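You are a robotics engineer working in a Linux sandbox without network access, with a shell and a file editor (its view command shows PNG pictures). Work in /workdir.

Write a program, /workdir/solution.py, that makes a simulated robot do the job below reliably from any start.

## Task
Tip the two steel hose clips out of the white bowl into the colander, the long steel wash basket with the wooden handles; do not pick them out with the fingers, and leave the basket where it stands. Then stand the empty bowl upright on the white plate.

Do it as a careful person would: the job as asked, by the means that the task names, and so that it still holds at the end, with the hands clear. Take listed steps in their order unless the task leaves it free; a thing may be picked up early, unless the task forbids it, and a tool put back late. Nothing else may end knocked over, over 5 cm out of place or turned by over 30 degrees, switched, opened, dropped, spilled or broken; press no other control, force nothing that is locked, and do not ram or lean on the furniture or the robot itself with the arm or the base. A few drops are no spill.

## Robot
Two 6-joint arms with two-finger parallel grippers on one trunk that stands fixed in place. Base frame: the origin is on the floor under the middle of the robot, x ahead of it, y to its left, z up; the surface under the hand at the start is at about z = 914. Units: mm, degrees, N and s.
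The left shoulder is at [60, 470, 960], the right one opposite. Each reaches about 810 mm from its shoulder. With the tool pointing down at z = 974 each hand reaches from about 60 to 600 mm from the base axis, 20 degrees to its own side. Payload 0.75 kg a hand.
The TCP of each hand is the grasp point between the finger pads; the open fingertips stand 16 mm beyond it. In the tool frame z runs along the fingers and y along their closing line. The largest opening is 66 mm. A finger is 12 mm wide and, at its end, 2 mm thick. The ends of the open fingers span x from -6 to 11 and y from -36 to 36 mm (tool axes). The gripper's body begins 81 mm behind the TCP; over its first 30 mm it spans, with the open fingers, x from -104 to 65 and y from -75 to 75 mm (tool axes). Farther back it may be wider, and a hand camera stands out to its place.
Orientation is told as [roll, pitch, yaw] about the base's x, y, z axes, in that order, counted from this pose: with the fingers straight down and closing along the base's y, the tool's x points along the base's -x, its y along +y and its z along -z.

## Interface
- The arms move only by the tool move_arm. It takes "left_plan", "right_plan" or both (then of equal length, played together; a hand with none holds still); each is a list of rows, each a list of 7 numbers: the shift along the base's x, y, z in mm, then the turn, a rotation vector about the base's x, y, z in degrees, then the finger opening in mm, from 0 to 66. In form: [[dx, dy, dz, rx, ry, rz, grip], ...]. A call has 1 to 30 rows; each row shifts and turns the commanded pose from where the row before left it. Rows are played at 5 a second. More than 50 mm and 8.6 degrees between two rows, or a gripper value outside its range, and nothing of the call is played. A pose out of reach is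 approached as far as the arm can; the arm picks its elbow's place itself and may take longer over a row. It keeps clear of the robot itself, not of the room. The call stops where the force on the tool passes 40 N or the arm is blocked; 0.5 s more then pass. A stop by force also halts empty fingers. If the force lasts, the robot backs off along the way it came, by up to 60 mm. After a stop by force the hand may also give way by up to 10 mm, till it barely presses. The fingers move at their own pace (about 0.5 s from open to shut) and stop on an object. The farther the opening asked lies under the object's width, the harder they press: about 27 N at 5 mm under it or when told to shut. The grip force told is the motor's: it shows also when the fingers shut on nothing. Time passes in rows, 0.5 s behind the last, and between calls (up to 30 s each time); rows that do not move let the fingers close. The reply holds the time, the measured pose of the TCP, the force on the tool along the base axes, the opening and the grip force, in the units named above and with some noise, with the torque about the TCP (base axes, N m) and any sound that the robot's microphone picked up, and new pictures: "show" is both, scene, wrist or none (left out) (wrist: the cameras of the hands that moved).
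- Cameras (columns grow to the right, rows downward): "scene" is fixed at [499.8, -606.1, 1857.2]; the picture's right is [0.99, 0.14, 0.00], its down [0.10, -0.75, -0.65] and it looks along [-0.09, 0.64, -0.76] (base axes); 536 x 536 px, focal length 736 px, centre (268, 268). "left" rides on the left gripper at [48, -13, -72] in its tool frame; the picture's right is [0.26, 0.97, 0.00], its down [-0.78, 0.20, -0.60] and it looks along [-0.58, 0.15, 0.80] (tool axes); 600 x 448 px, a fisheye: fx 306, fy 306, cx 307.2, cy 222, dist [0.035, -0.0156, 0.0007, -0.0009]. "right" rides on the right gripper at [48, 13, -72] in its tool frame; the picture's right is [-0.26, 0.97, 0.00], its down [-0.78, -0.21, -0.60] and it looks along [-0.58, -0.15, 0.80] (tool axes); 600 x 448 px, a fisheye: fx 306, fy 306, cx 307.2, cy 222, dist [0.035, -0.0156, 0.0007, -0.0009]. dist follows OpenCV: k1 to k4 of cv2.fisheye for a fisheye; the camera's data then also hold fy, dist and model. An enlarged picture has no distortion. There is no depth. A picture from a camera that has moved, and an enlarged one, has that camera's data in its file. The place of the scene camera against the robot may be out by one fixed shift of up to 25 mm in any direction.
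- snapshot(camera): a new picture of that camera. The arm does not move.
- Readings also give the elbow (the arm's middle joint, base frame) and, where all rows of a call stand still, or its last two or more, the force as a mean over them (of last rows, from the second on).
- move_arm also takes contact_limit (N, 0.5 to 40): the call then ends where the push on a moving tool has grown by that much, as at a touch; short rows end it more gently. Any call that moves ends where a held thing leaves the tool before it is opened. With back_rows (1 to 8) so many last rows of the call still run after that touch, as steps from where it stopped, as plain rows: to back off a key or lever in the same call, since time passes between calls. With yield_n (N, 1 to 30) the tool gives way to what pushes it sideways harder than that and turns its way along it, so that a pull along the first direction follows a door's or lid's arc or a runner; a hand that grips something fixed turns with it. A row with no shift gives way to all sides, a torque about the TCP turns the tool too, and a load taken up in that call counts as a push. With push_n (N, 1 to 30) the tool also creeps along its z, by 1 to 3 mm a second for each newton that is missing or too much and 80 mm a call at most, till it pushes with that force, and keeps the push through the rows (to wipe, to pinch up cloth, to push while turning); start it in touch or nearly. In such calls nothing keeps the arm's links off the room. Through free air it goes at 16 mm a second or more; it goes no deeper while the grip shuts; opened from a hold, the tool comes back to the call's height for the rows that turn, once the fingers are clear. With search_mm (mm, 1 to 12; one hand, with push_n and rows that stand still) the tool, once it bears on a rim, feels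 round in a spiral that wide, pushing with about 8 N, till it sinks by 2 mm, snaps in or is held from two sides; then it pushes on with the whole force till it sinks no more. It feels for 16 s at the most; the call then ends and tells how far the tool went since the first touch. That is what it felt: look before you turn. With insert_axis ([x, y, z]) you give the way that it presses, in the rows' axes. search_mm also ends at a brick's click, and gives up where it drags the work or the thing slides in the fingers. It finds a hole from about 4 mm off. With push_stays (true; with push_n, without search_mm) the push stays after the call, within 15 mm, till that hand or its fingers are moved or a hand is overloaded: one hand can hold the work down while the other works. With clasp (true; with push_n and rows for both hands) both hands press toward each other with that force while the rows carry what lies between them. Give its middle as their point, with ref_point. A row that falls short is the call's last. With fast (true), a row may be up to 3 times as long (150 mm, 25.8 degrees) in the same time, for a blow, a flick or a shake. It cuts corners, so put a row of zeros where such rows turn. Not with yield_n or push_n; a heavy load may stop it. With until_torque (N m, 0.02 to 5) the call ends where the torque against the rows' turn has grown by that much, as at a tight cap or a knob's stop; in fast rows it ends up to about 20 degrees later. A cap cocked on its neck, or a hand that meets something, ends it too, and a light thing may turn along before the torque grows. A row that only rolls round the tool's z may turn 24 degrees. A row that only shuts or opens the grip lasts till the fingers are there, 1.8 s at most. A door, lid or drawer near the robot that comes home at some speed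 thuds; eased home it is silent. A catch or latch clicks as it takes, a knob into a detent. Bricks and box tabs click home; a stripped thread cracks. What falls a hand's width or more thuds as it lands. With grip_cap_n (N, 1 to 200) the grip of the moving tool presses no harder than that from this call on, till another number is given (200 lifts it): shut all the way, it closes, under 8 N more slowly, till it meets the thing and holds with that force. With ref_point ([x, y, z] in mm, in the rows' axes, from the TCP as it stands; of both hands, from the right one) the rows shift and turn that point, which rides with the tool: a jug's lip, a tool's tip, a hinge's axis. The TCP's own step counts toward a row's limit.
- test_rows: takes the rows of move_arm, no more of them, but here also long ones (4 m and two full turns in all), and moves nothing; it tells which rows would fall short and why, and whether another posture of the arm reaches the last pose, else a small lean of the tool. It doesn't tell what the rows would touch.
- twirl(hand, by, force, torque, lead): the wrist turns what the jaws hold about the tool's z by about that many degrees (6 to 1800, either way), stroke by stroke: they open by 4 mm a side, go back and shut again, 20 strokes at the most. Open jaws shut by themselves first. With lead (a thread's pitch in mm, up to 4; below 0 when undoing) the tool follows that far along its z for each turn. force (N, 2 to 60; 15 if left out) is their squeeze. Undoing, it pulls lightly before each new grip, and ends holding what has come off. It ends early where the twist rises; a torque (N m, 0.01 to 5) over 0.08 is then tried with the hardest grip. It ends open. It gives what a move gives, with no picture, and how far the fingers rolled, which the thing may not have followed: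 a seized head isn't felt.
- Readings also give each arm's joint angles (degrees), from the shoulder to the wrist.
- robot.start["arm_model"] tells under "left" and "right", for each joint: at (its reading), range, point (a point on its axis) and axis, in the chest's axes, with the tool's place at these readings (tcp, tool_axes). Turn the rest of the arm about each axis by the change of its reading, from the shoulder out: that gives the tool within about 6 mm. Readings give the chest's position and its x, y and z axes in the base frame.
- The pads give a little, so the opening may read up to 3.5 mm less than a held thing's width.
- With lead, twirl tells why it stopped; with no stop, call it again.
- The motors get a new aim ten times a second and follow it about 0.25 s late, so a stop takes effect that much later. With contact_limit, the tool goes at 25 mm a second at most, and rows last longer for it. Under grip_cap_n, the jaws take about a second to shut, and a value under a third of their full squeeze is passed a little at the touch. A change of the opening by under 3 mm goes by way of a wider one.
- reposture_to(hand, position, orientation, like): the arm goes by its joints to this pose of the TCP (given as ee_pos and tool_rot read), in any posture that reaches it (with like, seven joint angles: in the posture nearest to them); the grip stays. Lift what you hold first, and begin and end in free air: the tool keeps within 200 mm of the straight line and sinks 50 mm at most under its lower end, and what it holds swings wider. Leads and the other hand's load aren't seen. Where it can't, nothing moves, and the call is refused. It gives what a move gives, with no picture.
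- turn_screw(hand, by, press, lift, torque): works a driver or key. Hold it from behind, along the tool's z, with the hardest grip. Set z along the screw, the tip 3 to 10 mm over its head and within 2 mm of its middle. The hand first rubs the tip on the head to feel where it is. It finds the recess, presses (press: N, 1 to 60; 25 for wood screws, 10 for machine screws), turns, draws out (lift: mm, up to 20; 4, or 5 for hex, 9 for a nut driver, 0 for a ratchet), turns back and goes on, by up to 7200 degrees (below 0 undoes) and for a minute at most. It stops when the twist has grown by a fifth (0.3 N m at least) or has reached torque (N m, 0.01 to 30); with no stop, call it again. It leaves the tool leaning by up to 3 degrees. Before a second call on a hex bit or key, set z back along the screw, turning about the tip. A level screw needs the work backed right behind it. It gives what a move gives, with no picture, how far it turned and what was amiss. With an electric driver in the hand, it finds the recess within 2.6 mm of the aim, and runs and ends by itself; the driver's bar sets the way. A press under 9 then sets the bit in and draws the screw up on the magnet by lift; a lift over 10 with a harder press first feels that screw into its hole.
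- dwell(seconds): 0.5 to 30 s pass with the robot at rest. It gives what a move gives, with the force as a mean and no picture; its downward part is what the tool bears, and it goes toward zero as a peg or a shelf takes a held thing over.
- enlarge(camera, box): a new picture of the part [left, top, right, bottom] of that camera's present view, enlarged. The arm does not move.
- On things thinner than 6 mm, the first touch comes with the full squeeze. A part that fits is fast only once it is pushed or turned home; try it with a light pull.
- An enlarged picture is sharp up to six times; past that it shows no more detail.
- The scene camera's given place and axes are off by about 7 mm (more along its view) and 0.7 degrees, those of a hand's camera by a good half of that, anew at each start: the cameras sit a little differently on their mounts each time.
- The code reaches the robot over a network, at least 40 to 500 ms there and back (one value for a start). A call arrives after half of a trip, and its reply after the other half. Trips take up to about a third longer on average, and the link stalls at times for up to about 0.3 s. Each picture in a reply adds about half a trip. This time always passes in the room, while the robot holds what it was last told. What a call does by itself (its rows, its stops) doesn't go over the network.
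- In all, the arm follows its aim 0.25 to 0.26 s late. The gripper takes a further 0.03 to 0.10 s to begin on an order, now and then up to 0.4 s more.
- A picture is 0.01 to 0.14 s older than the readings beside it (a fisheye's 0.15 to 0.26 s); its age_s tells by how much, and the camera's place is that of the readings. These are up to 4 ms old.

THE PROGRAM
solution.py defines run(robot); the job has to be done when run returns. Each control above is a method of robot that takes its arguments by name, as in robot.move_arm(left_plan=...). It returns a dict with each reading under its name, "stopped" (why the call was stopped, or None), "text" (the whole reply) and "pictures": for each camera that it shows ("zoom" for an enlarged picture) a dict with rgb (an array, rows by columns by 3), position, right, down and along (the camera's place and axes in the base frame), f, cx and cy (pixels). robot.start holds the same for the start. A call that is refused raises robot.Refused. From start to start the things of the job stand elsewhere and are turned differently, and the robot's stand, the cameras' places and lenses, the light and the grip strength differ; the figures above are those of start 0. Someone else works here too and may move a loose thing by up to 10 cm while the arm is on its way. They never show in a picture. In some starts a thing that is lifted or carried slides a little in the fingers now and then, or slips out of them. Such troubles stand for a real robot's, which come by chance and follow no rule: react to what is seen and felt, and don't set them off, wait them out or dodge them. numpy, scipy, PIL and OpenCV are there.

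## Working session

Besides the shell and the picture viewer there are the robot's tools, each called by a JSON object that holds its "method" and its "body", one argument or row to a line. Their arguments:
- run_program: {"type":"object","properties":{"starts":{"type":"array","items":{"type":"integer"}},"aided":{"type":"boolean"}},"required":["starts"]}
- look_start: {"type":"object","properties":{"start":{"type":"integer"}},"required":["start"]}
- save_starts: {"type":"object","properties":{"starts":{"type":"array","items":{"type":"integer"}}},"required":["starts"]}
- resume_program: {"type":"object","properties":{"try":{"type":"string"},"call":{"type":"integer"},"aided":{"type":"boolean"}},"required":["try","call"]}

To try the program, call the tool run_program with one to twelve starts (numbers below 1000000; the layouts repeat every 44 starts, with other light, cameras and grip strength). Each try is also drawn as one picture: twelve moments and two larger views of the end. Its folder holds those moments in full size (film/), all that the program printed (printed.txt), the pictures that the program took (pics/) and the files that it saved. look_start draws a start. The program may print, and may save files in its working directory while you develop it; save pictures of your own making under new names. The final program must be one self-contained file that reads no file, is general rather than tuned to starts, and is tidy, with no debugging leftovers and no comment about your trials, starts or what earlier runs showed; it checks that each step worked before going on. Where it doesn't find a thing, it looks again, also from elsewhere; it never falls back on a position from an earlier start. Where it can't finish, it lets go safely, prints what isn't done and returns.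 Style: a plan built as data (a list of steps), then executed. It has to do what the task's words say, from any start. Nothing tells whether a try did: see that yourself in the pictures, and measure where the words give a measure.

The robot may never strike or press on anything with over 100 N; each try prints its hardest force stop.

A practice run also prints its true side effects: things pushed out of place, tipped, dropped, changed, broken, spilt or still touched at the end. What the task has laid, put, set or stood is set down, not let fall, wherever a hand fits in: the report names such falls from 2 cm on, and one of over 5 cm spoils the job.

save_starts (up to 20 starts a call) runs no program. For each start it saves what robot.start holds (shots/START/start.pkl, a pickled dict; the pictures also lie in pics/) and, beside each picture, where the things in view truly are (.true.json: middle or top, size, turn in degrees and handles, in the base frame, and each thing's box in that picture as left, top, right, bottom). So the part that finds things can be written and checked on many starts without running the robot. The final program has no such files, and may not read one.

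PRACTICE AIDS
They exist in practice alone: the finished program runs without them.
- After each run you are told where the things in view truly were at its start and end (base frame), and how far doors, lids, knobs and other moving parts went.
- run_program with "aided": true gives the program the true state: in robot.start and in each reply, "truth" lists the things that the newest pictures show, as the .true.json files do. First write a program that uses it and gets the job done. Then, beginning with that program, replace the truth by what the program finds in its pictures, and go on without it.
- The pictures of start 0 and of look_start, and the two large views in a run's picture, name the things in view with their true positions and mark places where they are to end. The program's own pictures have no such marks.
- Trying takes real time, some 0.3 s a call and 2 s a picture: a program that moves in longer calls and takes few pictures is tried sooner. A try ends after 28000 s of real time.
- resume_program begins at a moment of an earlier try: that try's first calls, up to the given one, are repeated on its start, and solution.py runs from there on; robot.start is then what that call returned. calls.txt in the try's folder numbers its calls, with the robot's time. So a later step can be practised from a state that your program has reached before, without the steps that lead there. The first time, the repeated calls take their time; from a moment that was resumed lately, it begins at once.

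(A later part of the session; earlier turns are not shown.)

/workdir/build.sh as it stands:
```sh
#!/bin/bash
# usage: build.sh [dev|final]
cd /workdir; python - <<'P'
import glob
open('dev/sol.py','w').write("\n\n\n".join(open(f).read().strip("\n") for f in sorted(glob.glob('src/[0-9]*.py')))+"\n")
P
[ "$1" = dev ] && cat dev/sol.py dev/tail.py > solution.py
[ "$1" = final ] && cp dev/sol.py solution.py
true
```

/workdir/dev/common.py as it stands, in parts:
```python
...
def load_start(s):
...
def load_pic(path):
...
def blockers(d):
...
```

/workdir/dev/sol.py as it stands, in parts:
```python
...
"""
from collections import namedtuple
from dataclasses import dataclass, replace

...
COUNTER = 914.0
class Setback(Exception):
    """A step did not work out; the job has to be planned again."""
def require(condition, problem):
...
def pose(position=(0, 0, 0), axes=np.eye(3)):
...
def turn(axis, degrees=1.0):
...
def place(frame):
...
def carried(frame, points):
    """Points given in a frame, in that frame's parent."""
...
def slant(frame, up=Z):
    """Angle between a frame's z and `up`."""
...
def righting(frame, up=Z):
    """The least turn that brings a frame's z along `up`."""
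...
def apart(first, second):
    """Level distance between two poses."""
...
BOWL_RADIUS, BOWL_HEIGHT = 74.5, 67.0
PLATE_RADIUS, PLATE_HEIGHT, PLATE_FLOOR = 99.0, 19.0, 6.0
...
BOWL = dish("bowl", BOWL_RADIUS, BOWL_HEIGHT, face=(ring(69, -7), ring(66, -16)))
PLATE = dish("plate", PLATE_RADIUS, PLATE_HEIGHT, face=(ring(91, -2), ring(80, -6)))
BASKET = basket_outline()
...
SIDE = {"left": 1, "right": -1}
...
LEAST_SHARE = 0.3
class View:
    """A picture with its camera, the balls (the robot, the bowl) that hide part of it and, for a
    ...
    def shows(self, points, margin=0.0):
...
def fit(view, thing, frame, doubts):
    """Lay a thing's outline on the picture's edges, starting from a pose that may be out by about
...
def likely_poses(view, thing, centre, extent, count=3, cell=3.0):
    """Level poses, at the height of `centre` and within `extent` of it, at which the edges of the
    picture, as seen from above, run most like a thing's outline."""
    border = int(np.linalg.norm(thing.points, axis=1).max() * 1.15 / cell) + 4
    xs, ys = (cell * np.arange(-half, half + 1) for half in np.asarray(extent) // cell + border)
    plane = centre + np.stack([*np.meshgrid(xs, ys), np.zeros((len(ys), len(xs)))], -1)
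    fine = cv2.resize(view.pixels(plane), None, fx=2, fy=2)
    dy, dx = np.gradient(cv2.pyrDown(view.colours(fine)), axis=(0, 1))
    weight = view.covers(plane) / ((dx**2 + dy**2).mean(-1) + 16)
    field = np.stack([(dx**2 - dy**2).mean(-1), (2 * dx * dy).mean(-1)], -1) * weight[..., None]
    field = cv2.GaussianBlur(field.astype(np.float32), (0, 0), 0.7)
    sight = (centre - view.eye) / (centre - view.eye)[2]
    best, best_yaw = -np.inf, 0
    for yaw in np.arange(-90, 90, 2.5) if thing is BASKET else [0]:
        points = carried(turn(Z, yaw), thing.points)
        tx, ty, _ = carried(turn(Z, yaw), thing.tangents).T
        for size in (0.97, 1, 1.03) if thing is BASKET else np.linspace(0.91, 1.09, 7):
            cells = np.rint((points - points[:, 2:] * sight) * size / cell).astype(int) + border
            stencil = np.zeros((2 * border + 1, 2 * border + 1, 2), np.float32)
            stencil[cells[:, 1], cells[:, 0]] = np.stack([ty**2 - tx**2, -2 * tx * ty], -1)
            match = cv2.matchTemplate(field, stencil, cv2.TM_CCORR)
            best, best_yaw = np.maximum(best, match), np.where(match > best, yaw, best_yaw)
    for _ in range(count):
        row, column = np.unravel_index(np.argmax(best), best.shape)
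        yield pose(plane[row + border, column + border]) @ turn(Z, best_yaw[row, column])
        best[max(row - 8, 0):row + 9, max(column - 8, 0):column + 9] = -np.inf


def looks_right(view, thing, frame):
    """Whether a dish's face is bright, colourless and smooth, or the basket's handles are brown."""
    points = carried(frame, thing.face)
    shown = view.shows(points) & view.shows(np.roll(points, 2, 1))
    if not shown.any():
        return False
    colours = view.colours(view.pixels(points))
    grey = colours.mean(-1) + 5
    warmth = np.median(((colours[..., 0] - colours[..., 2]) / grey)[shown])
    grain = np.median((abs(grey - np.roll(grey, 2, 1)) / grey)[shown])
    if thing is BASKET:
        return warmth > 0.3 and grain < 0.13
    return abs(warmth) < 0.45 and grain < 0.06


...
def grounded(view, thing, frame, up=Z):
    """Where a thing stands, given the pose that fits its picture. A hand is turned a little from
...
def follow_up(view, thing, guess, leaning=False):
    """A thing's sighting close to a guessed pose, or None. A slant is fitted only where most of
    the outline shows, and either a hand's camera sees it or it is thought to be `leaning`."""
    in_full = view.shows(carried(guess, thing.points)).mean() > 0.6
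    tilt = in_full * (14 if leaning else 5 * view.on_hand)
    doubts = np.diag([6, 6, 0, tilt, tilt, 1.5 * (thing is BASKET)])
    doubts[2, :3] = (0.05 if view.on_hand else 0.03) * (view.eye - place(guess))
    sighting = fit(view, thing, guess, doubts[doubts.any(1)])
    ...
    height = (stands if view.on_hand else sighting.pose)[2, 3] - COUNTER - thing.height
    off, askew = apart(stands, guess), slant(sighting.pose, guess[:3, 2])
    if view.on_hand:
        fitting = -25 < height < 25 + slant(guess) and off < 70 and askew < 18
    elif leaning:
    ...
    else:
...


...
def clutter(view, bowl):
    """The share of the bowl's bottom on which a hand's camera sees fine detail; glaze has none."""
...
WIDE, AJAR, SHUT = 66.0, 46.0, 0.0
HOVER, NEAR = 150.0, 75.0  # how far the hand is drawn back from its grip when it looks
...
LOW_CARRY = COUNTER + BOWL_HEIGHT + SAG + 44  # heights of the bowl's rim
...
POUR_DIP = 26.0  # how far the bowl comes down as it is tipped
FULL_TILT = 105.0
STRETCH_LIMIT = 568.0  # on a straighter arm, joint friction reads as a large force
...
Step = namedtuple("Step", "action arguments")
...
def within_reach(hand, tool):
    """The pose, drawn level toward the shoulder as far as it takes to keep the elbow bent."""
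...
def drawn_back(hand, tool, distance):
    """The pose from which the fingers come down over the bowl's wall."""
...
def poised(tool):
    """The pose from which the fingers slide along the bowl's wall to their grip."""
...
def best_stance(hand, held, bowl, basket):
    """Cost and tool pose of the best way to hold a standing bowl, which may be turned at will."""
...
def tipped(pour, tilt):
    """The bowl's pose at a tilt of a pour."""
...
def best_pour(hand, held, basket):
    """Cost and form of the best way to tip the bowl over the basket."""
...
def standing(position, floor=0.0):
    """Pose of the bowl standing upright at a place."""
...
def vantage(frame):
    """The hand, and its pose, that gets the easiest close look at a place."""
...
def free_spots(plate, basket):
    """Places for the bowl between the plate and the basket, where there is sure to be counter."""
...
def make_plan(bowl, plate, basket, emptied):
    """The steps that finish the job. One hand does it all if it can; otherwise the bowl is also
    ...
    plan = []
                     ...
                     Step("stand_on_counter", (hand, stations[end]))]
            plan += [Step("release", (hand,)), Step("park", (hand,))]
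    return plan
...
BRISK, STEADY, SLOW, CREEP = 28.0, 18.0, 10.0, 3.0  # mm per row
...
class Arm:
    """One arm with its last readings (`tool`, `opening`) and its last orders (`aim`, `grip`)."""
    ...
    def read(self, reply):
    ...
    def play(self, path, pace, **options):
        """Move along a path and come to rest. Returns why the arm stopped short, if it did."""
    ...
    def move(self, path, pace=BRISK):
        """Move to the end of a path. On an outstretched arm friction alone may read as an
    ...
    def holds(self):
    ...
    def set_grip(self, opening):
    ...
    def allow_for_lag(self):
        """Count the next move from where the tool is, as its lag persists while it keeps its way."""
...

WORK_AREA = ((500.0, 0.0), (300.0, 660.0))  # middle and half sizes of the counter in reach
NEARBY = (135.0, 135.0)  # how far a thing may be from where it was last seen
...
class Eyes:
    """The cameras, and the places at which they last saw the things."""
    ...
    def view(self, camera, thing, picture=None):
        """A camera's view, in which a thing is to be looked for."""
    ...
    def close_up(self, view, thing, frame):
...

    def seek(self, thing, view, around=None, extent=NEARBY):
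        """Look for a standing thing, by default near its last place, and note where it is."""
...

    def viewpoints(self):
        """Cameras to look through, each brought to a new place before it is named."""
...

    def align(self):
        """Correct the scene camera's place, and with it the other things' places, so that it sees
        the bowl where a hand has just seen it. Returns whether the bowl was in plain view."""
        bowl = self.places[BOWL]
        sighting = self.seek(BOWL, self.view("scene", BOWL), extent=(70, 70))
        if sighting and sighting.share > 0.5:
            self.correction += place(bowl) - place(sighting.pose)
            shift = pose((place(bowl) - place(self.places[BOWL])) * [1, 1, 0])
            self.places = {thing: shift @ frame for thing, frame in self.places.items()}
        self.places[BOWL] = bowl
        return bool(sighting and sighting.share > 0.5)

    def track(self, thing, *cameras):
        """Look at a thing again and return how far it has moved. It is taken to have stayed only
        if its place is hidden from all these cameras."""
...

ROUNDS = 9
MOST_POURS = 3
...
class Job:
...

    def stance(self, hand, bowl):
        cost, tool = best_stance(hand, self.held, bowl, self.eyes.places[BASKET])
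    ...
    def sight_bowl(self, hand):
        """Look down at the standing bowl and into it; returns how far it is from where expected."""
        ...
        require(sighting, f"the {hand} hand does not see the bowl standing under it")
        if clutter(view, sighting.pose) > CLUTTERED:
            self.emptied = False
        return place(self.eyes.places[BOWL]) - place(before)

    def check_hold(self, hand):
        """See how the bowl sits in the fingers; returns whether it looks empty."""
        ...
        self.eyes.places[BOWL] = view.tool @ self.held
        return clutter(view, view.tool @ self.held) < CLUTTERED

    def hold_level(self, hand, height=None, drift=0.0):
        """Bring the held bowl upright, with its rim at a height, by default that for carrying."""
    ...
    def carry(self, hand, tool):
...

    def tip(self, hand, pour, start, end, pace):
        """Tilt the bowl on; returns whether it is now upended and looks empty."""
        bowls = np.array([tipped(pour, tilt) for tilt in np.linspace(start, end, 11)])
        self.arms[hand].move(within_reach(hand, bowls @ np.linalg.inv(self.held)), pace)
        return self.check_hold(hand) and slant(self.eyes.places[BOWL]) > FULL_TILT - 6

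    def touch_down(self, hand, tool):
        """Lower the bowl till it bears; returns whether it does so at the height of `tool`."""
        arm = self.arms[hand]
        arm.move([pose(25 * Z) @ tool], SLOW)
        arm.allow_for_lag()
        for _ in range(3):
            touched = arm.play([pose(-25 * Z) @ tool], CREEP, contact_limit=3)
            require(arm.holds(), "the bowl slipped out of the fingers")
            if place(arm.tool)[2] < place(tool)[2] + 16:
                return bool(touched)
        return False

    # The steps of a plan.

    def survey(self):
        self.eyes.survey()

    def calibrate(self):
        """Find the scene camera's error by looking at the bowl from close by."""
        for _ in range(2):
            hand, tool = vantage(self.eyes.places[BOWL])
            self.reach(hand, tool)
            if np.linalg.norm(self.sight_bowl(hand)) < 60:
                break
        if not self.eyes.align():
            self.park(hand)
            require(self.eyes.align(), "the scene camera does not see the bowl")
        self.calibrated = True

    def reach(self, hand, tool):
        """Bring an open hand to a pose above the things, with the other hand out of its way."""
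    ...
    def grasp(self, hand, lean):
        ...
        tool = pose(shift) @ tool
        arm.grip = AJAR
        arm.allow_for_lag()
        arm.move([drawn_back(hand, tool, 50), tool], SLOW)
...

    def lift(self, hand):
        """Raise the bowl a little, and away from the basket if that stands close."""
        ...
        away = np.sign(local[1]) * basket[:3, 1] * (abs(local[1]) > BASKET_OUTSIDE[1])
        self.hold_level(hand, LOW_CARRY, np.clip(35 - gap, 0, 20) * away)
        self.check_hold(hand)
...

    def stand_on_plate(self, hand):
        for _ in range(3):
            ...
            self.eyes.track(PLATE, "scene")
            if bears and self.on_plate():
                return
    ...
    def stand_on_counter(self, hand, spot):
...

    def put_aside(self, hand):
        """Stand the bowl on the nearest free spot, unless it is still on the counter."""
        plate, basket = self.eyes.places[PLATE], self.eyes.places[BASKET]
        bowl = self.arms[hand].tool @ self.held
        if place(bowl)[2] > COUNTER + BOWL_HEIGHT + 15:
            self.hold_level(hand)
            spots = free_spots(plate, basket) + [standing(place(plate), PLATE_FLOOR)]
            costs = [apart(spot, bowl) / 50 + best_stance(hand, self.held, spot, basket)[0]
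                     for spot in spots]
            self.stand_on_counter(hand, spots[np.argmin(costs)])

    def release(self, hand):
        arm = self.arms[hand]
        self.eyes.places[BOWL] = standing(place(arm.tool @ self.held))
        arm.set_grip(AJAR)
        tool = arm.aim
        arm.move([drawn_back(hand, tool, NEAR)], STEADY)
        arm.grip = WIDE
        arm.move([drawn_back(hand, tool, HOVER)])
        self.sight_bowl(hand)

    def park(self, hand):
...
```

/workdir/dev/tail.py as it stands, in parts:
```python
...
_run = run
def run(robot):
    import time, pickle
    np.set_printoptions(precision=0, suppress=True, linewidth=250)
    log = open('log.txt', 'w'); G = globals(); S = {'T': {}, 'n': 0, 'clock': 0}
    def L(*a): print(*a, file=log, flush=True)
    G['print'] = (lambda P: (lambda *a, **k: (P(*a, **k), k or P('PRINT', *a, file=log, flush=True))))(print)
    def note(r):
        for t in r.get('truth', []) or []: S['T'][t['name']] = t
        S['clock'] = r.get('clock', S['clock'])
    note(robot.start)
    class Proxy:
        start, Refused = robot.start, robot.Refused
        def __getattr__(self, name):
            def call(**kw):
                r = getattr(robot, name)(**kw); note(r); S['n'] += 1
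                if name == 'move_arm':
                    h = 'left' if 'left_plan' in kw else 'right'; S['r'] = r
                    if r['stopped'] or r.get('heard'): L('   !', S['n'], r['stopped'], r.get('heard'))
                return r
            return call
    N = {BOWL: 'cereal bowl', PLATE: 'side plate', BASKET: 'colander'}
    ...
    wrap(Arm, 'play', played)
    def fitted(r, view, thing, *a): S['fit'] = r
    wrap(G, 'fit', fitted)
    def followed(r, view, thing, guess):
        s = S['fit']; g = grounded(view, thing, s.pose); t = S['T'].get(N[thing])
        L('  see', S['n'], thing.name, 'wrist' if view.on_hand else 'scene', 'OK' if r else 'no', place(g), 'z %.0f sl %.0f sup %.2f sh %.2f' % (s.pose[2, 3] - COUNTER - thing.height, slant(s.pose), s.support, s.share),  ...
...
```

View /tmp/m.png

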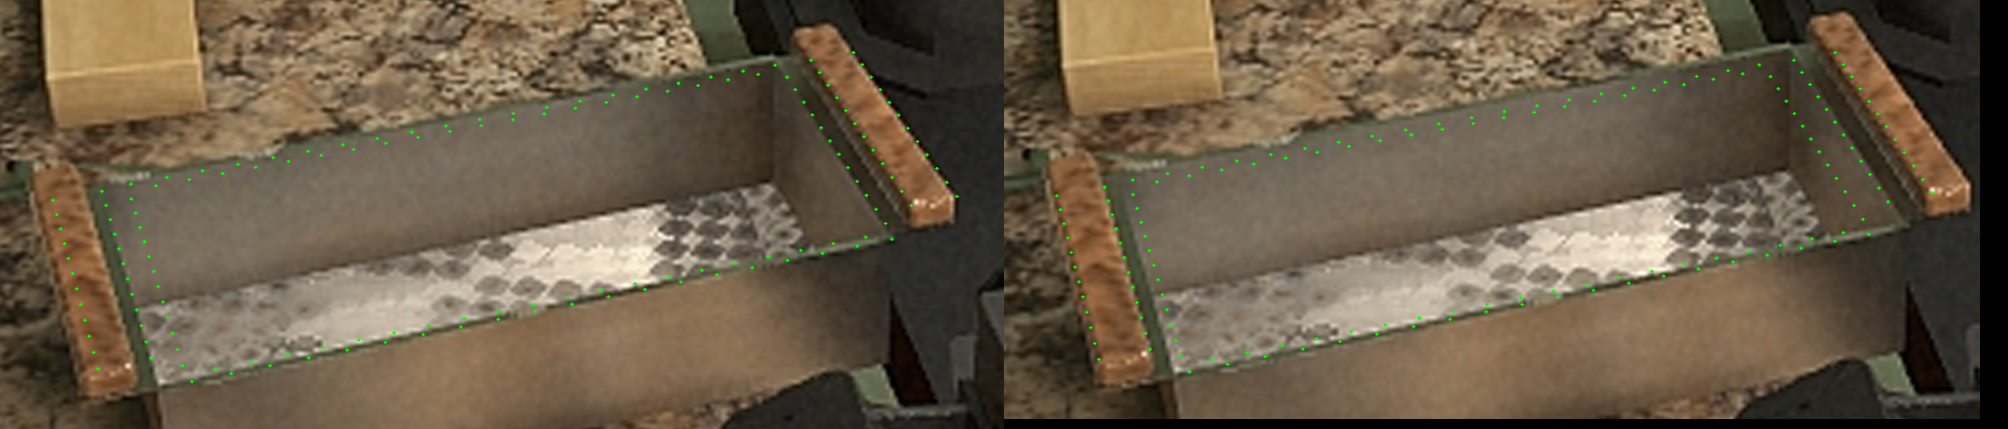

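```bash
cd /workdir && cat > dev/ed.py <<'E'
def sub(path, old, new):
    s=open(path).read(); assert s.count(old)==1,(path,old,s.count(old)); open(path,'w').write(s.replace(old,new))
def between(path, a, b, new):
    s=open(path).read(); i=s.index(a); k=s.index(b,i) if b else len(s); open(path,'w').write(s[:i]+new+s[k:])
g='/workdir/src/10_geometry.py'; v='/workdir/src/20_vision.py'; p='/workdir/src/30_planning.py'; j='/workdir/src/40_job.py'
E
cd dev && python - <<'P'
from ed import *
between(v,'    best, best_yaw = -np.inf, 0','def looks_right','''    best, best_yaw, best_size = -np.inf, 0, 1
    for yaw in np.arange(-90, 90, 2.5) if thing is BASKET else [0]:
        points = carried(turn(Z, yaw), thing.points)
        tx, ty, _ = carried(turn(Z, yaw), thing.tangents).T
        for size in np.linspace(0.95, 1.05, 5) if thing is BASKET else np.linspace(0.91, 1.09, 7):
            cells = np.rint((points - points[:, 2:] * sight) * size / cell).astype(int) + border
            stencil = np.zeros((2 * border + 1, 2 * border + 1, 2), np.float32)
            stencil[cells[:, 1], cells[:, 0]] = np.stack([ty**2 - tx**2, -2 * tx * ty], -1)
            match = cv2.matchTemplate(field, stencil, cv2.TM_CCORR)
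            best_yaw = np.where(match > best, yaw, best_yaw)
            best_size = np.where(match > best, size, best_size)
            best = np.maximum(best, match)
    for _ in range(count):
        row, column = peak = np.unravel_index(np.argmax(best), best.shape)
        sight = (plane[row + border, column + border] - view.eye) / best_size[peak]
        yield pose(view.eye + sight) @ turn(Z, best_yaw[peak])
        best[max(row - 8, 0):row + 9, max(column - 8, 0):column + 9] = -np.inf


''')
sub(v,'''    """Level poses, at the height of `centre` and within `extent` of it, at which the edges of the
    picture, as seen from above, run most like a thing's outline."""''','''    """Level poses, about as high as `centre` and within `extent` of it, at which the edges of the
    picture, as seen from above, run most like a thing's outline."""''')
sub(v,'''    off, askew = apart(stands, guess), slant(sighting.pose, guess[:3, 2])
''','''    off = apart(stands, grounded(view, thing, guess, guess[:3, 2]))
    askew = slant(sighting.pose, guess[:3, 2])
''')
between(j,'    def seek(self','    def viewpoints','''    def seek(self, thing, view, around=None, extent=NEARBY, leaning=False):
        """Look for a thing, by default near its last place, and note where it is. A hand's camera
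        cannot tell how the thing leans, so it keeps to what is known of that."""
        last = self.places.get(thing, pose())
        lean = righting(pose(), last[:3, 2] if view.on_hand else Z)
        x, y = around or place(last)[:2]
        for guess in likely_poses(view, thing, np.array([x, y, COUNTER + thing.height]), extent):
            if view.shows(carried(guess, thing.points)).mean() < LEAST_SHARE:
                continue
            sharp = view if view.on_hand or thing is BASKET else self.close_up(view, thing, guess)
            sighting = follow_up(sharp, thing, guess @ lean, leaning)
            if sighting:
                self.places[thing] = grounded(view, thing, sighting.pose, lean[:3, 2])
                return sighting
        return None

    def survey(self):
        """Find all three things afresh: from above, else with the hands' cameras."""
        self.places = {}
        for camera in self.viewpoints():
            picture = self.robot.snapshot(camera=camera)["pictures"][camera]
            for thing, leaning in ((BOWL, False), (BOWL, True), (PLATE, False), (BASKET, False)):
                if thing not in self.places and (camera == "scene" or not leaning):
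                    self.seek(thing, self.view(camera, thing, picture), *WORK_AREA, leaning)
                    if camera != "scene" and self.bowl_from_plate() < PLATE_RADIUS:
                        self.places.pop(thing, None)  # from close by, one rim passes for either
            missing = [thing.name for thing in (BOWL, PLATE, BASKET) if thing not in self.places]
            if not missing:
                return
        raise Setback(f"the {' and the '.join(missing)} cannot be found standing on the counter")

    def bowl_from_plate(self):
        known = BOWL in self.places and PLATE in self.places
        return apart(self.places[BOWL], self.places[PLATE]) if known else np.inf

''')
P
cd .. && ./build.sh && cd dev && cat > t18.py <<'E'
from common import *
import sol,time,glob
from sol import *
res=[];t0=time.time()
F=[(s,None) for s in sorted(int(x) for x in os.listdir('../shots'))]+[(int(f.split('start')[1].split('/')[0]),f) for f in glob.glob('../runs/00[479]*/pics/00[01]_scene.png')]
for s,f in F:
    d,T=load_start(s);v=View(load_pic(f) if f else d['pictures']['scene'],blockers(d));th=BASKET;n='colander'
    for k,g in enumerate(likely_poses(v,th,np.array([500,0,COUNTER+th.height]),(300,660))):
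        D=np.diag([6.,6,0,0,0,1.5])[[0,1,2,5]];D[2,:3]=0.03*(v.eye-place(g))
        si=fit(v,th,g,D);q=place(grounded(v,th,si.pose))
        res.append([s,k,*(q-[*T[n]['centre'][:2],0])[:2],si.pose[2,3]-1000,si.support,si.share,looks_right(v,th,si.pose)])
r=np.array(res);good=np.hypot(r[:,2],r[:,3])<70
g=r[good&(r[:,1]==0)];print(len(F),len(g),'\n',g.min(0),'\n',np.median(g,0),'\n',g.max(0))
print(g[np.argsort(g[:,5])[:5]])
b=r[~good];print('wrong');print(b[np.argsort(-b[:,5])[:5]]);print((time.time()-t0)/len(F))
E
python t18.py
```

```text
90 90 
 [  0.     0.   -20.29 -38.76 -24.84   0.33   0.81   1.  ] 
 [45.5   0.    1.58  0.72 12.87  0.5   1.    1.  ] 
 [107.     0.    43.45  44.73  46.85   0.77   1.     1.  ]
[[50.    0.    1.1   0.82  1.85  0.33  1.    1.  ]
 [61.    0.    8.58 -8.06  0.94  0.33  0.97  1.  ]
 [51.    0.    9.87 -0.55 32.23  0.33  1.    1.  ]
 [51.    0.    9.87 -0.55 32.23  0.33  1.    1.  ]
 [17.    0.    0.36  0.62  6.06  0.34  1.    1.  ]]
wrong
[[ 62.     2.   321.5  330.28 -65.5    0.73   0.59   0.  ]
 [ 52.     1.   339.13 429.83 -34.06   0.65   0.62   1.  ]
 [ 52.     1.   339.13 429.83 -34.06   0.65   0.62   1.  ]
 [ 52.     2.   338.42 381.67 -48.94   0.49   0.68   1.  ]
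 [ 52.     2.   338.42 381.67 -48.94   0.49   0.68   1.  ]]
4.596202590730456
```

```bash
cd /workdir/dev && python - <<'P'
from ed import *
sub(j,'((500.0, 0.0), (300.0, 660.0))','((500.0, 0.0), (255.0, 660.0))')
between(j,'    def align(self):','    def track(','''    def align(self):
        """Correct the scene camera's place, and with it the other things' places, so that it sees
        the bowl where a hand has just seen it. Returns whether the bowl was in plain view."""
        bowl = self.places[BOWL]
        sighting = self.seek(BOWL, self.view("scene", BOWL), extent=(70, 70))
        plain = bool(sighting) and sighting.share > 0.5
        if plain:
            self.correction += place(bowl) - place(sighting.pose)
            shift = pose((place(bowl) - place(self.places[BOWL])) * [1, 1, 0])
            self.places = {thing: shift @ frame for thing, frame in self.places.items()}
        self.places[BOWL] = bowl
        return plain

''')
between(j,'ROUNDS = 9','    def stance(','''ROUNDS, MOST_REPEATS, MOST_POURS = 12, 4, 3
ON_PLATE = 25.0  # how far the bowl may stand from the plate's middle
FIRM_HOLD = (5.5, 17.0)  # openings of fingers that are shut deep on the bowl's curved wall
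CLUTTERED, CLUTTERED_IN_HAND = 0.06, 0.16  # shares of fine detail that mean a clip lies in the bowl


class Job:
    """What is known of the job's state, and the steps that plans are made of."""

    def __init__(self, robot):
        self.arms = {hand: Arm(robot, hand) for hand in SIDE}
        self.eyes = Eyes(robot, self.arms)
        self.calibrated = self.emptied = self.aloft = False
        self.pours = 0
        self.held = None  # the bowl's pose in the tool frame
        self.taken_from = None  # where the hand that holds the bowl saw it stand

    def execute(self, plan):
        for step in plan:
            getattr(self, step.action)(*step.arguments)

    # Plans.

    def free_hands(self, way="put_aside"):
        """Steps that set a held bowl down in the given way and take both hands home."""
        plan = []
        for hand, arm in self.arms.items():
            if arm.holds():
                plan += [Step(way, (hand,))] * self.aloft + [Step("release", (hand,))]
            plan += [Step("park", (hand,))]
        return plan

    def take_stock(self):
        return [Step("survey", ())] + [Step("calibrate", ())] * (not self.calibrated)

    def remaining(self):
        poured = self.emptied or self.pours >= MOST_POURS
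        if poured and self.on_plate():
            return []
        return make_plan(*(self.eyes.places[thing] for thing in (BOWL, PLATE, BASKET)), poured)

    # Checks and parts of steps.

    def on_plate(self):
        return self.eyes.bowl_from_plate() < ON_PLATE and slant(self.eyes.places[BOWL]) < 6

    def undone(self):
        parts = (("the clips are not tipped into the basket", self.emptied),
                 ("the bowl does not stand on the plate", self.on_plate()))
        return [part for part, done in parts if not done]

''')
sub(j,'''        if clutter(view, sighting.pose) > CLUTTERED:
            self.emptied = False
''','''        self.emptied = self.pours > 0 and clutter(view, sighting.pose) < CLUTTERED
''')
sub(j,'''        return clutter(view, view.tool @ self.held) < CLUTTERED

''','''        return clutter(view, view.tool @ self.held) < CLUTTERED_IN_HAND

    def require_firm_hold(self, hand):
        require(FIRM_HOLD[0] < self.arms[hand].opening < FIRM_HOLD[1],
                "the fingers have no firm hold on the bowl")

''')
between(j,'    def tip(','    # The steps of a plan.','''    def tip(self, hand, pour, start, end, pace):
        """Tilt the bowl on; returns how far it is then seen to be tilted."""
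        self.require_firm_hold(hand)
        bowls = np.array([tipped(pour, tilt) for tilt in np.linspace(start, end, 11)])
        self.arms[hand].move(within_reach(hand, bowls @ np.linalg.inv(self.held)), pace)
        self.check_hold(hand)
        return slant(self.eyes.places[BOWL])

    def start_pour(self, hand):
        """Bring the bowl over the basket and tilt it as far as the clips stay in it. Returns the
        pour, or None if the basket is found to have moved meanwhile."""
        cost, pour = best_pour(hand, self.held, self.eyes.places[BASKET])
        require(np.isfinite(cost), f"the {hand} hand cannot tip the bowl over the basket")
        self.carry(hand, pour.level @ np.linalg.inv(self.held))
        if self.eyes.track(BASKET, "scene") < 18:
            self.tip(hand, pour, 0, SAFE_TILT, STEADY)
            if self.eyes.track(BASKET, "scene") < 18:
                return pour
            self.hold_level(hand)
        return None

    def touch_down(self, hand, tool):
        """Lower the bowl till it bears; returns whether it does so at the height of `tool`. Joint
        friction may pass for a touch, so one that comes early is tried again more firmly."""
        arm = self.arms[hand]
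        tool = pose((place(self.taken_from)[2] - COUNTER - BOWL_HEIGHT) * Z) @ tool
        arm.move([pose(24 * Z) @ tool], SLOW)
        arm.allow_for_lag()
        for newtons in (3, 4, 5, 6, 7, 8):
            touched = arm.play([pose(-30 * Z) @ tool], CREEP, contact_limit=newtons)
            require(arm.holds(), "the bowl slipped out of the fingers")
            if place(arm.tool)[2] < place(tool)[2] + 2.5 * newtons:
                return bool(touched)
        return False

''')
between(j,'    def calibrate(','    def reach(','''    def calibrate(self):
        """Find the scene camera's error by looking at the bowl from close by, if it is upright."""
        if slant(self.eyes.places[BOWL]) < 6:
            hand, tool = vantage(self.eyes.places[BOWL])
            self.reach(hand, tool)
            self.sight_bowl(hand)
            if not self.eyes.align():
                self.park(hand)
                require(self.eyes.align(), "the scene camera does not see the bowl")
            self.calibrated = True

''')
between(j,'        arm.grip = AJAR\n        arm.allow_for_lag()','    def lift(','''        for opening, waypoint in ((WIDE, poised(tool)), (AJAR, tool)):
            arm.grip = opening
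            arm.allow_for_lag()
            arm.move([waypoint], SLOW)
            seen = fit(eyes.view(hand, BOWL), BOWL, tool @ self.held, np.diag([8] * 3 + [5] * 3))
            require(seen.support > 0.5 and apart(seen.pose, tool @ self.held) < 18,
                    "the bowl's wall is not between the fingers")
        self.taken_from, self.aloft = eyes.places[BOWL], False
        arm.set_grip(SHUT)
        self.require_firm_hold(hand)
        self.check_hold(hand)

''')
between(j,'        self.hold_level(hand, LOW_CARRY, np.clip','    def stand_on_plate(','''        self.aloft = True
        self.hold_level(hand, LOW_CARRY, np.clip(35 - gap, 0, 20) * away)
        self.require_firm_hold(hand)
        self.check_hold(hand)

    def pour(self, hand):
        pour = self.start_pour(hand) or self.start_pour(hand) or self.start_pour(hand)
        require(pour, "the basket's place is not certain")
        tilt = FULL_TILT + 6 * self.pours
        reached = self.tip(hand, pour, SAFE_TILT, tilt, SLOW)
        if reached < tilt - 6:
            self.tip(hand, pour, tilt, tilt + min(tilt - reached, 15), SLOW)
        self.pours += 1
        self.hold_level(hand)
        self.emptied = self.check_hold(hand)
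        require(self.emptied, "something seems to be left in the bowl")

''')
sub(j,'            if bears and self.on_plate():','            if bears and self.eyes.bowl_from_plate() < ON_PLATE:')
between(j,'    def put_aside(','    def release(','''    def put_aside(self, hand):
        """Stand the bowl on a free spot nearby, such as the one it was taken from."""
        arm, plate, basket = self.arms[hand], self.eyes.places[PLATE], self.eyes.places[BASKET]
        self.hold_level(hand)
        spots = [self.taken_from] + free_spots(plate, basket)
        costs = [apart(spot, arm.tool @ self.held) / 20 + 10 * slant(spot)
                 + best_stance(hand, self.held, spot, basket)[0] for spot in spots]
        self.stand_on_counter(hand, standing(place(spots[np.argmin(costs)])))

    def lower(self, hand):
        """Lower the bowl onto whatever is under it."""
        arm = self.arms[hand]
        arm.allow_for_lag()
        arm.play([pose((COUNTER + 20 - place(arm.tool)[2]) * Z) @ arm.tool], CREEP, contact_limit=8)

''')
sub(j,'''        arm.move([drawn_back(hand, tool, NEAR)], STEADY)
        arm.grip = WIDE
        arm.move([drawn_back(hand, tool, HOVER)])
        self.sight_bowl(hand)
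''','''        arm.move([poised(tool)], STEADY)
        arm.grip = WIDE
        arm.move([drawn_back(hand, tool, HOVER)])
''')
between(j,'def run(robot):',None,'''def run(robot):
    job, setbacks = Job(robot), Counter()
    for _ in range(ROUNDS):
        try:
            job.execute(job.free_hands() + job.take_stock())
            plan = job.remaining()
            if not plan:
                break
            job.execute(plan)
        except (Setback, robot.Refused) as setback:
            print(f"Setback: {setback}.")
            job.calibrated = False
            setbacks[str(setback)] += 1
            if setbacks[str(setback)] == MOST_REPEATS:
                break
    for way in ("put_aside", "lower"):
        with suppress(Setback, robot.Refused):
            job.execute(job.free_hands(way))
    print(f"Not done: {'; '.join(job.undone())}." if job.undone() else "Done.")
''')
sub(g,'from collections import namedtuple\n','from collections import Counter, namedtuple\nfrom contextlib import suppress\n')
sub(p,'FULL_TILT = 105.0','SAFE_TILT, FULL_TILT = 45.0, 105.0  # the clips stay in the bowl; they are sure to leave it')
sub(p,'''            plan += [Step("release", (hand,)), Step("park", (hand,))]''','''            plan += [Step(action, (hand,)) for action in ("release", "sight_bowl", "park")]''')
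sub('tail.py','def followed(r, view, thing, guess):','def followed(r, view, thing, guess, leaning=False):')
sub('tail.py','g = grounded(view, thing, s.pose);','g = grounded(view, thing, s.pose, guess[:3,2]);')
sub('tail.py',"    def fitted(r, view, thing, *a): S['fit'] = r\n","    def fitted(r, view, thing, *a):\n        S['fit'] = r\n        if a[1][0][0] == 8: L('  betw', S['n'], (np.linalg.inv(a[0]) @ r.pose)[:3, 3], 'sl %.0f sup %.2f sh %.2f' % (slant(r.pose, a[0][:3, 2]), r.support, r.share))\n")
P
cd .. && ./build.sh dev && python -c "import solution"
```

```text
(no output)
```

{"method": "resume_program", "body": {
  "try": "009_start11",
  "call": 110,
  "aided": true
}}

```text
start 11: the program ran to its end; ended at 371 s after 134 calls; force stops 0; side effects: none; picture: runs/010_start11/film.png
truly, at the start (base frame, mm): cereal bowl middle [520.0, 0.0, 948.0], turned -90.0 degrees; colander middle [490.0, -288.0, 963.0], turned 4.0 degrees; hose clip middle [518.0, -13.0, 930.0], turned -89.0 degrees; hose clip middle [522.0, 13.0, 930.0], turned -89.0 degrees; plate top [390.0, 241.0, 920.0], turned -6.0 degrees; side plate middle [390.0, 241.0, 924.0], turned -6.0 degrees; wood screw middle [645.0, -650.0, 968.0], slid to 0.0 (shut 0.0, open 24.0); sponge middle [635.0, 310.0, 930.0]; microfibre cloth middle [660.0, 563.0, 917.0], its own corners [[548.0, 675.0, 917.0], [547.0, 452.0, 917.0], [771.0, 450.0, 918.0], [773.0, 675.0, 918.0]], 100% lying open; timber cleat middle [645.0, -650.0, 933.0], turned -90.0 degrees
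truly, at the end (base frame, mm): cereal bowl middle [475.0, -296.0, 952.0], turned -65.0 degrees; colander middle [490.0, -288.0, 963.0], turned 4.0 degrees; hose clip middle [387.0, -274.0, 923.0], turned 166.0 degrees; hose clip middle [414.0, -277.0, 923.0], turned 166.0 degrees; plate top [390.0, 241.0, 920.0], turned -6.0 degrees; side plate middle [390.0, 241.0, 924.0], turned -6.0 degrees; sponge middle [635.0, 310.0, 930.0]; wood screw middle [645.0, -650.0, 968.0], slid to 0.0 (shut 0.0, open 24.0); microfibre cloth middle [660.0, 563.0, 917.0], its own corners [[548.0, 675.0, 917.0], [547.0, 452.0, 917.0], [771.0, 450.0, 918.0], [773.0, 675.0, 918.0]], 100% lying open
truly, parts that move: wood screw slides from 0 (shut) to 24 (open) mm: 0 at the start, 0 to 0 on the way, 0 at the end; cloth drawer slides from 0 (shut) to 380 (open) mm: 0 at the start, 0 to 0 on the way, 0 at the end; dishwasher start button slides from 0 (shut) to 3 (open) mm: -0 at the start, -0 to -0 on the way, -0 at the end; tool drawer slides from 0 (shut) to 380 (open) mm: 0 at the start, 0 to 0 on the way, 0 at the end
Setback: the bowl cannot be found standing on the counter.
Setback: the bowl cannot be found standing on the counter.
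Setback: the right hand does not see the bowl standing under it.
Setback: something seems to be left in the bowl.
Setback: the right hand cannot hold the bowl upright at that place.
Setback: the right hand cannot hold the bowl upright at that place.
Setback: the right hand cannot hold the bowl upright at that place.
Setback: the right hand cannot hold the bowl upright at that place.
Not done: the clips are not tipped into the basket; the bowl does not stand on the plate.
```

```bash
cd /workdir && grep -v "wrist no" runs/010_start11/log.txt | cut -c1-170 | head -120
```

```text
SURVEY 193.4
  see 2 bowl scene no [418. 117. 981.] z -53 sl 0 sup 0.44 sh 1.00 True err [18. 10.]
  see 3 bowl scene no [372. 283. 981.] z -87 sl 0 sup 0.11 sh 0.86 True err [-28. 176.]
  see 4 bowl scene no [398. 273. 981.] z 195 sl 0 sup 0.83 sh 0.78 True err [ -2. 166.]
  see 5 bowl scene no [419. 119. 981.] z -56 sl 5 sup 0.60 sh 1.00 True err [19. 12.]
  see 6 bowl scene no [365. 285. 981.] z -40 sl 21 sup 0.21 sh 0.83 True err [-35. 178.]
  see 7 bowl scene no [389. 272. 981.] z 137 sl 13 sup 0.43 sh 0.87 True err [-11. 165.]
  see 8 plate scene OK [410. 260. 933.] z 10 sl 0 sup 0.85 sh 0.88 True err [20. 19.]
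  see 8 basket scene OK [ 510. -264. 1000.] z 6 sl 0 sup 0.57 sh 1.00 True err [20. 24.] yaw 3.6
  mv 9 l [ 300.  470. 1159.] e [ 0. -0.  4.] q [465.  -0. 108.   0.] F 14 op 66.0 B [400. 107. 958.] 20
  see 10 bowl wrist OK [372. 306. 984.] z 3 sl 0 sup 0.75 sh 0.57 True err [-28. 199.]
  mv 11 l [ 295.  402. 1161.] e [-5.  2.  6.] q [468.  -1. 108.  29.] F 13 op 66.0 B [400. 107. 958.] 20
  mv 13 l [ 329.  182. 1159.] e [-1.  2.  4.] q [558.   1. 111. -22.] F 23 op 66.0 B [400. 107. 958.] 20
  see 16 bowl scene no [398. 273. 981.] z 195 sl 0 sup 0.88 sh 0.89 True err [ -2. 166.]
  see 17 bowl scene no [398. 273. 981.] z 196 sl 0 sup 0.86 sh 0.78 True err [ -2. 166.]
  see 18 bowl scene no [382. 292. 981.] z -52 sl 0 sup 0.11 sh 1.00 True err [-18. 185.]
  see 19 bowl scene no [389. 273. 981.] z 146 sl 10 sup 0.46 sh 1.00 True err [-11. 166.]
  see 20 bowl scene no [407. 278. 981.] z 142 sl 12 sup 0.54 sh 0.97 True err [  7. 171.]
  see 21 bowl scene no [370. 300. 981.] z -11 sl 27 sup 0.25 sh 1.00 True err [-30. 193.]
  mv 22 l [ 310.  465. 1159.] e [4. 0. 4.] q [472.  -1. 109.  -0.] F 15 op 66.0 B [400. 107. 958.] 20
  mv 23 r [ 302. -470. 1168.] e [ 2. -0. -2.] q [475.   0. 111.   0.] F 17 op 66.0 B [400. 107. 958.] 20
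  mv 25 r [ 297. -401. 1169.] e [-3. -1. -1.] q [478.  -0. 111.  29.] F 13 op 66.0 B [400. 107. 958.] 20
  mv 27 r [ 331. -181. 1166.] e [ 1. -1. -3.] q [567.   0. 115. -22.] F 26 op 66.0 B [400. 107. 958.] 20
  see 30 bowl scene no [418. 117. 981.] z -54 sl 0 sup 0.44 sh 1.00 True err [18. 10.]
  see 31 bowl scene no [375. 285. 981.] z -64 sl 0 sup 0.15 sh 0.85 True err [-25. 178.]
  see 32 bowl scene no [398. 273. 981.] z 196 sl 0 sup 0.83 sh 0.78 True err [ -2. 166.]
  see 33 bowl scene no [426. 122. 981.] z 59 sl 12 sup 0.55 sh 1.00 True err [26. 15.]
  see 34 bowl scene no [364. 288. 981.] z -39 sl 23 sup 0.26 sh 0.82 True err [-36. 181.]
  see 35 bowl scene no [389. 272. 981.] z 133 sl 12 sup 0.44 sh 0.87 True err [-11. 165.]
  mv 36 r [ 308. -468. 1169.] e [ 4.  0. -1.] q [482.  -1. 113.   1.] F 14 op 66.0 B [400. 107. 958.] 20
PRINT Setback: the bowl cannot be found standing on the counter.
SURVEY 227.1
  see 38 bowl scene no [418. 117. 981.] z -53 sl 0 sup 0.45 sh 1.00 True err [18. 10.]
  see 39 bowl scene no [377. 283. 981.] z -22 sl 0 sup 0.14 sh 0.86 True err [-23. 176.]
  see 40 bowl scene no [398. 273. 981.] z 196 sl 0 sup 0.83 sh 0.78 True err [ -2. 166.]
  see 41 bowl scene no [419. 119. 981.] z -57 sl 5 sup 0.59 sh 1.00 True err [19. 12.]
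  see 42 bowl scene no [366. 285. 981.] z -45 sl 20 sup 0.20 sh 0.82 True err [-34. 178.]
  see 43 bowl scene no [389. 271. 981.] z 129 sl 13 sup 0.43 sh 0.87 True err [-11. 164.]
  see 44 plate scene OK [410. 260. 933.] z 11 sl 0 sup 0.85 sh 0.88 True err [20. 19.]
  see 44 basket scene OK [ 509. -264. 1000.] z 6 sl 0 sup 0.59 sh 1.00 True err [19. 24.] yaw 3.7
  mv 45 l [ 302.  469. 1159.] e [ 2. -1.  4.] q [466.   0. 109.  -0.] F 15 op 66.0 B [400. 107. 958.] 20
  see 46 bowl wrist OK [371. 305. 984.] z 3 sl 0 sup 0.71 sh 0.57 True err [-29. 198.]
  mv 47 l [ 296.  402. 1160.] e [-4.  2.  5.] q [468.  -1. 108.  29.] F 13 op 66.0 B [400. 107. 958.] 20
  mv 49 l [ 330.  182. 1158.] e [0. 2. 3.] q [559.   1. 112. -22.] F 23 op 66.0 B [400. 107. 958.] 20
  see 52 bowl scene no [398. 273. 981.] z 195 sl 0 sup 0.88 sh 0.89 True err [ -2. 166.]
  see 53 bowl scene no [398. 273. 981.] z 196 sl 0 sup 0.86 sh 0.78 True err [ -2. 166.]
  see 54 bowl scene no [381. 294. 981.] z -73 sl 0 sup 0.10 sh 1.00 True err [-19. 187.]
  see 55 bowl scene no [389. 272. 981.] z 137 sl 12 sup 0.42 sh 1.00 True err [-11. 165.]
  see 56 bowl scene no [400. 275. 981.] z 173 sl 5 sup 0.66 sh 0.85 True err [  0. 168.]
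  see 57 bowl scene no [369. 299. 981.] z -12 sl 27 sup 0.26 sh 1.00 True err [-31. 192.]
  mv 58 l [ 309.  466. 1158.] e [3. 1. 3.] q [471.  -1. 109.   0.] F 14 op 66.0 B [400. 107. 958.] 20
  mv 59 r [ 303. -470. 1168.] e [ 3. -0. -1.] q [476.   0. 111.   0.] F 15 op 66.0 B [400. 107. 958.] 20
  mv 61 r [ 299. -401. 1169.] e [-1. -1. -0.] q [479.  -0. 111.  28.] F 17 op 66.0 B [400. 107. 958.] 20
  mv 63 r [ 331. -181. 1168.] e [ 1. -1. -2.] q [568.   0. 115. -22.] F 28 op 66.0 B [400. 107. 958.] 20
  see 66 bowl scene no [418. 117. 981.] z -56 sl 0 sup 0.44 sh 1.00 True err [18. 10.]
  see 67 bowl scene no [375. 285. 981.] z -64 sl 0 sup 0.15 sh 0.86 True err [-25. 178.]
  see 68 bowl scene no [398. 273. 981.] z 196 sl 0 sup 0.83 sh 0.78 True err [ -2. 166.]
  see 69 bowl scene no [426. 123. 981.] z 65 sl 12 sup 0.54 sh 1.00 True err [26. 16.]
  see 70 bowl scene no [366. 286. 981.] z -44 sl 20 sup 0.20 sh 0.83 True err [-34. 179.]
  see 71 bowl scene no [389. 271. 981.] z 132 sl 13 sup 0.42 sh 0.88 True err [-11. 164.]
  mv 72 r [ 310. -468. 1169.] e [ 6. -0. -0.] q [484.  -1. 113.   1.] F 15 op 66.0 B [400. 107. 958.] 20
PRINT Setback: the bowl cannot be found standing on the counter.
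SURVEY 260.4
  see 74 bowl scene no [418. 117. 981.] z -52 sl 0 sup 0.43 sh 1.00 True err [18. 10.]
  see 75 bowl scene no [376. 280. 981.] z -22 sl 0 sup 0.15 sh 0.87 True err [-24. 173.]
  see 76 bowl scene no [398. 273. 981.] z 196 sl 0 sup 0.84 sh 0.78 True err [ -2. 166.]
  see 77 bowl scene OK [424. 109. 981.] z 18 sl 20 sup 0.94 sh 1.00 True err [24.  2.]
  see 78 plate scene OK [410. 260. 933.] z 11 sl 0 sup 0.94 sh 0.78 True err [20. 19.]
  see 78 basket scene OK [ 510. -265. 1000.] z 7 sl 0 sup 0.59 sh 1.00 True err [20. 23.] yaw 3.6
CALIBRATE 260.4
PLAN [('grasp', 'right', 15), ('lift', 'right'), ('pour', 'right'), ('stand_on_counter', 'right', array([437.,  39., 981.])), ('release', 'right'), ('sight_bowl', 'right'
GRASP 260.4
  mv 79 r [ 335.   56. 1076.] e [ -1.  -4. -10.] q [ 515.    6.   41. -143.] F 19 op 66.0 B [400. 107. 958.] 20
  see 80 bowl wrist OK [388. 103. 996.] z 21 sl 21 sup 0.87 sh 0.88 True err [-12.  -4.]
  see 82 bowl scene no [419. 115. 981.] z -37 sl 0 sup 0.42 sh 1.00 True err [19.  8.]
  see 83 bowl scene no [430.  83. 981.] z 107 sl 0 sup 0.23 sh 0.97 False err [ 30. -24.]
  see 84 bowl scene no [374. 168. 981.] z -83 sl 0 sup -0.12 sh 1.00 True err [-26.  61.]
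  see 85 basket scene OK [ 508. -264. 1000.] z 14 sl 0 sup 0.49 sh 0.78 True err [18. 24.] yaw 3.3
  mv 86 r [ 316.   72. 1031.] e [ 2. -1. -2.] q [ 496.   10.   31. -147.] F 9 op 66.0 B [400. 107. 958.] 20
PRINT Setback: the right hand does not see the bowl standing under it.
  mv 88 r [ 316.   72. 1030.] e [ 2. -1. -3.] q [ 495.   10.   31. -147.] F 8 op 45.9 B [400. 107. 958.] 20
  mv 89 r [ 308.   58. 1056.] e [  3.   1. -27.] q [ 500.    9.   38. -146.] F 11 op 45.9 B [400. 107. 958.] 20
  mv 90 r [ 303. -467. 1169.] e [-1.  1. -1.] q [479.  -2. 112.   1.] F 17 op 66.0 B [400. 107. 958.] 20
SURVEY 288.7
  see 92 bowl scene no [418. 117. 981.] z -54 sl 0 sup 0.41 sh 1.00 True err [18. 10.]
  see 93 bowl scene no [376. 281. 981.] z -22 sl 0 sup 0.15 sh 0.87 True err [-24. 174.]
  see 94 bowl scene no [398. 273. 981.] z 196 sl 0 sup 0.84 sh 0.78 True err [ -2. 166.]
  see 95 bowl scene OK [424. 110. 981.] z 18 sl 20 sup 0.94 sh 1.00 True err [24.  3.]
  see 96 plate scene OK [410. 260. 933.] z 11 sl 0 sup 0.95 sh 0.78 True err [20. 19.]
  see 96 basket scene OK [ 510. -264. 1000.] z 10 sl 0 sup 0.54 sh 1.00 True err [20. 24.] yaw 3.7
CALIBRATE 288.7
PLAN [('grasp', 'right', 15), ('lift', 'right'), ('pour', 'right'), ('stand_on_counter', 'right', array([438.,  39., 981.])), ('release', 'right'), ('sight_bowl', 'right'
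GRASP 288.7
  mv 97 r [ 336.   57. 1078.] e [ 0. -3. -8.] q [ 517.    6.   42. -143.] F 16 op 66.0 B [400. 107. 958.] 20
  see 98 bowl wrist OK [ 394.  103. 1000.] z 22 sl 20 sup 0.89 sh 0.88 True err [-6. -4.]
  see 100 bowl scene no [419. 116. 981.] z -40 sl 0 sup 0.41 sh 1.00 True err [19.  9.]
  see 101 bowl scene no [430.  84. 981.] z 104 sl 0 sup 0.23 sh 0.96 False err [ 30. -23.]
  see 102 bowl scene no [374. 169. 981.] z -84 sl 0 sup -0.11 sh 1.00 True err [-26.  62.]
  see 103 basket scene OK [ 509. -264. 1000.] z 15 sl 0 sup 0.47 sh 0.77 True err [19. 24.] yaw 3.1
  mv 104 r [ 321.   73. 1036.] e [ 0. -0. -1.] q [ 502.   10.   33. -147.] F 9 op 66.0 B [400. 107. 958.] 20
  see 105 bowl wrist OK [ 393.  107. 1002.] z 25 sl 18 sup 0.85 sh 0.78 True err [-7. -0.]
  mv 106 r [ 314.   69. 1000.] e [-0. -1. -2.] q [ 478.   13.   25. -150.] F 10 op 66.0 B [400. 107. 958.] 20
  betw 107 [ 4. -2.  4.] sl 5 sup 0.83 sh 0.51
  mv 108 r [329.  98. 968.] e [-3. -2. -4.] q [ 500.   12.   24. -149.] F 19 op 45.9 B [400. 107. 958.] 20
  betw 109 [ 5. -3.  4.] sl 5 sup 0.81 sh 0.40
  mv 110 r [329.  98. 968.] e [-3. -1. -5.] q [ 500.   12.   24. -149.] F 19 op 9.9 B [403. 101. 958.] 22
  held 111 None
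  clutter 111 7
LIFT 318.0
  mv 112 r [ 330.   84. 1025.] e [ -1.  -1. -11.] q [ 565.   14.   63. -141.] F 31 op 9.9 B [ 402.   86. 1014.] 2
  held 113 None
  clutter 113 4
POUR 320.6
  mv 114 r [ 419. -242. 1094.] e [  3.   4. -12.] q [ 441.    8.   58. -129.] F 17 op 9.9 B [ 485. -263. 1081.] 2
  held 115 None
  clutter 115 7
  see 116 basket scene OK [ 510. -263. 1000.] z 6 sl 0 sup 0.44 sh 0.82 True err [20. 25.] yaw 2.9
  mv 117 r [ 410. -243. 1122.] e [-1. -2. -4.] q [ 455.  -42.   73. -114.] F 15 op 9.6 B [ 463. -244. 1078.] 46
  held 118 [ 68.  -0. -11.] [-13.   3.  -3.] tilt 39
  clutter 118 4
```

```bash
cd /workdir && grep -v "wrist no" runs/010_start11/log.txt | cut -c1-170 | tail -n +121 | head -40; p=runs/010_start11/pics; ls $p | grep right.png | tr '\n' ' '; python mont.py /tmp/m.png 4 0.6 $(ls $p/*right.png | tail -12)
```

```text
  see 119 basket scene OK [ 509. -264. 1000.] z 4 sl 0 sup 0.52 sh 0.87 True err [19. 24.] yaw 3.3
  mv 121 r [ 443. -282. 1155.] e [ 1.  1. -1.] q [ 471.  -94.  110. -122.] F 5 op 9.2 B [ 455. -237. 1115.] 111
  held 122 None
  clutter 122 5
  mv 123 r [ 415. -243. 1110.] e [  5.   2. -12.] q [ 492.   -0.   79. -126.] F 21 op 9.2 B [ 478. -263. 1084.] 12
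  held 124 [ 44.  -0. -52.] [40. 15.  5.] tilt 44
  clutter 124 27
PRINT Setback: something seems to be left in the bowl.
PUT_ASIDE 348.7
  mv 125 r [ 436. -253. 1068.] e [  2.   1. -12.] q [ 375.   57.   45. -164.] F 16 op 9.2 B [ 502. -278. 1090.] 32
STAND_ON_COUNTER 352.3
PRINT Setback: the right hand cannot hold the bowl upright at that place.
PUT_ASIDE 352.3
  mv 126 r [ 435. -253. 1068.] e [  2.   1. -13.] q [ 375.   57.   45. -164.] F 13 op 9.2 B [ 501. -278. 1090.] 32
STAND_ON_COUNTER 353.7
PRINT Setback: the right hand cannot hold the bowl upright at that place.
PUT_ASIDE 353.7
  mv 127 r [ 435. -252. 1068.] e [  1.   1. -12.] q [ 375.   57.   45. -164.] F 12 op 9.2 B [ 501. -278. 1090.] 32
STAND_ON_COUNTER 355.1
PRINT Setback: the right hand cannot hold the bowl upright at that place.
PUT_ASIDE 355.1
  mv 128 r [ 435. -252. 1068.] e [  1.   1. -12.] q [ 375.   57.   45. -164.] F 11 op 9.2 B [ 501. -278. 1090.] 32
STAND_ON_COUNTER 356.5
PRINT Setback: the right hand cannot hold the bowl upright at that place.
PUT_ASIDE 356.5
  mv 129 r [ 435. -252. 1068.] e [  1.   1. -12.] q [ 375.   57.   45. -164.] F 11 op 9.2 B [ 501. -278. 1090.] 32
STAND_ON_COUNTER 357.9
   ! 130 stopped in row 14 (right hand): the force on the tool changed by as much as was asked; the commanded pose now lies on the row's line, as far along as the tool go
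  mv 130 r [ 432. -255. 1043.] e [ -3.  -3. 109.] q [ 355.   63.   42. -172.] F 10 op 9.2 B [ 498. -282. 1065.] 32
RELEASE 361.6
  mv 131 r [ 433. -255. 1044.] e [1. 0. 1.] q [ 355.   64.   42. -172.] F 8 op 46.2 B [ 475. -296.  952.] 0
  mv 132 r [ 400. -252. 1070.] e [5. 4. 1.] q [ 353.   60.   49. -169.] F 12 op 46.2 B [ 475. -296.  952.] 0
  mv 133 r [ 379. -250. 1167.] e [ 3.  5. -3.] q [ 416.   50.   63. -152.] F 10 op 66.0 B [ 475. -296.  952.] 0
  mv 134 r [ 306. -467. 1176.] e [2. 1. 7.] q [489.  -3. 115.   1.] F 16 op 66.0 B [ 475. -296.  952.] 0
PRINT Not done: the clips are not tipped into the basket; the bowl does not stand on the plate.
END 370.6 real 289
159_right.png 161_right.png 164_right.png 197_right.png 199_right.png 201_right.png 218_right.png 225_right.png 237_right.png 244_right.png 246_right.png 248_right.png 250_right.png 252_right.png 255_right.png 258_right.png 262_right.png 264_right.png 
```

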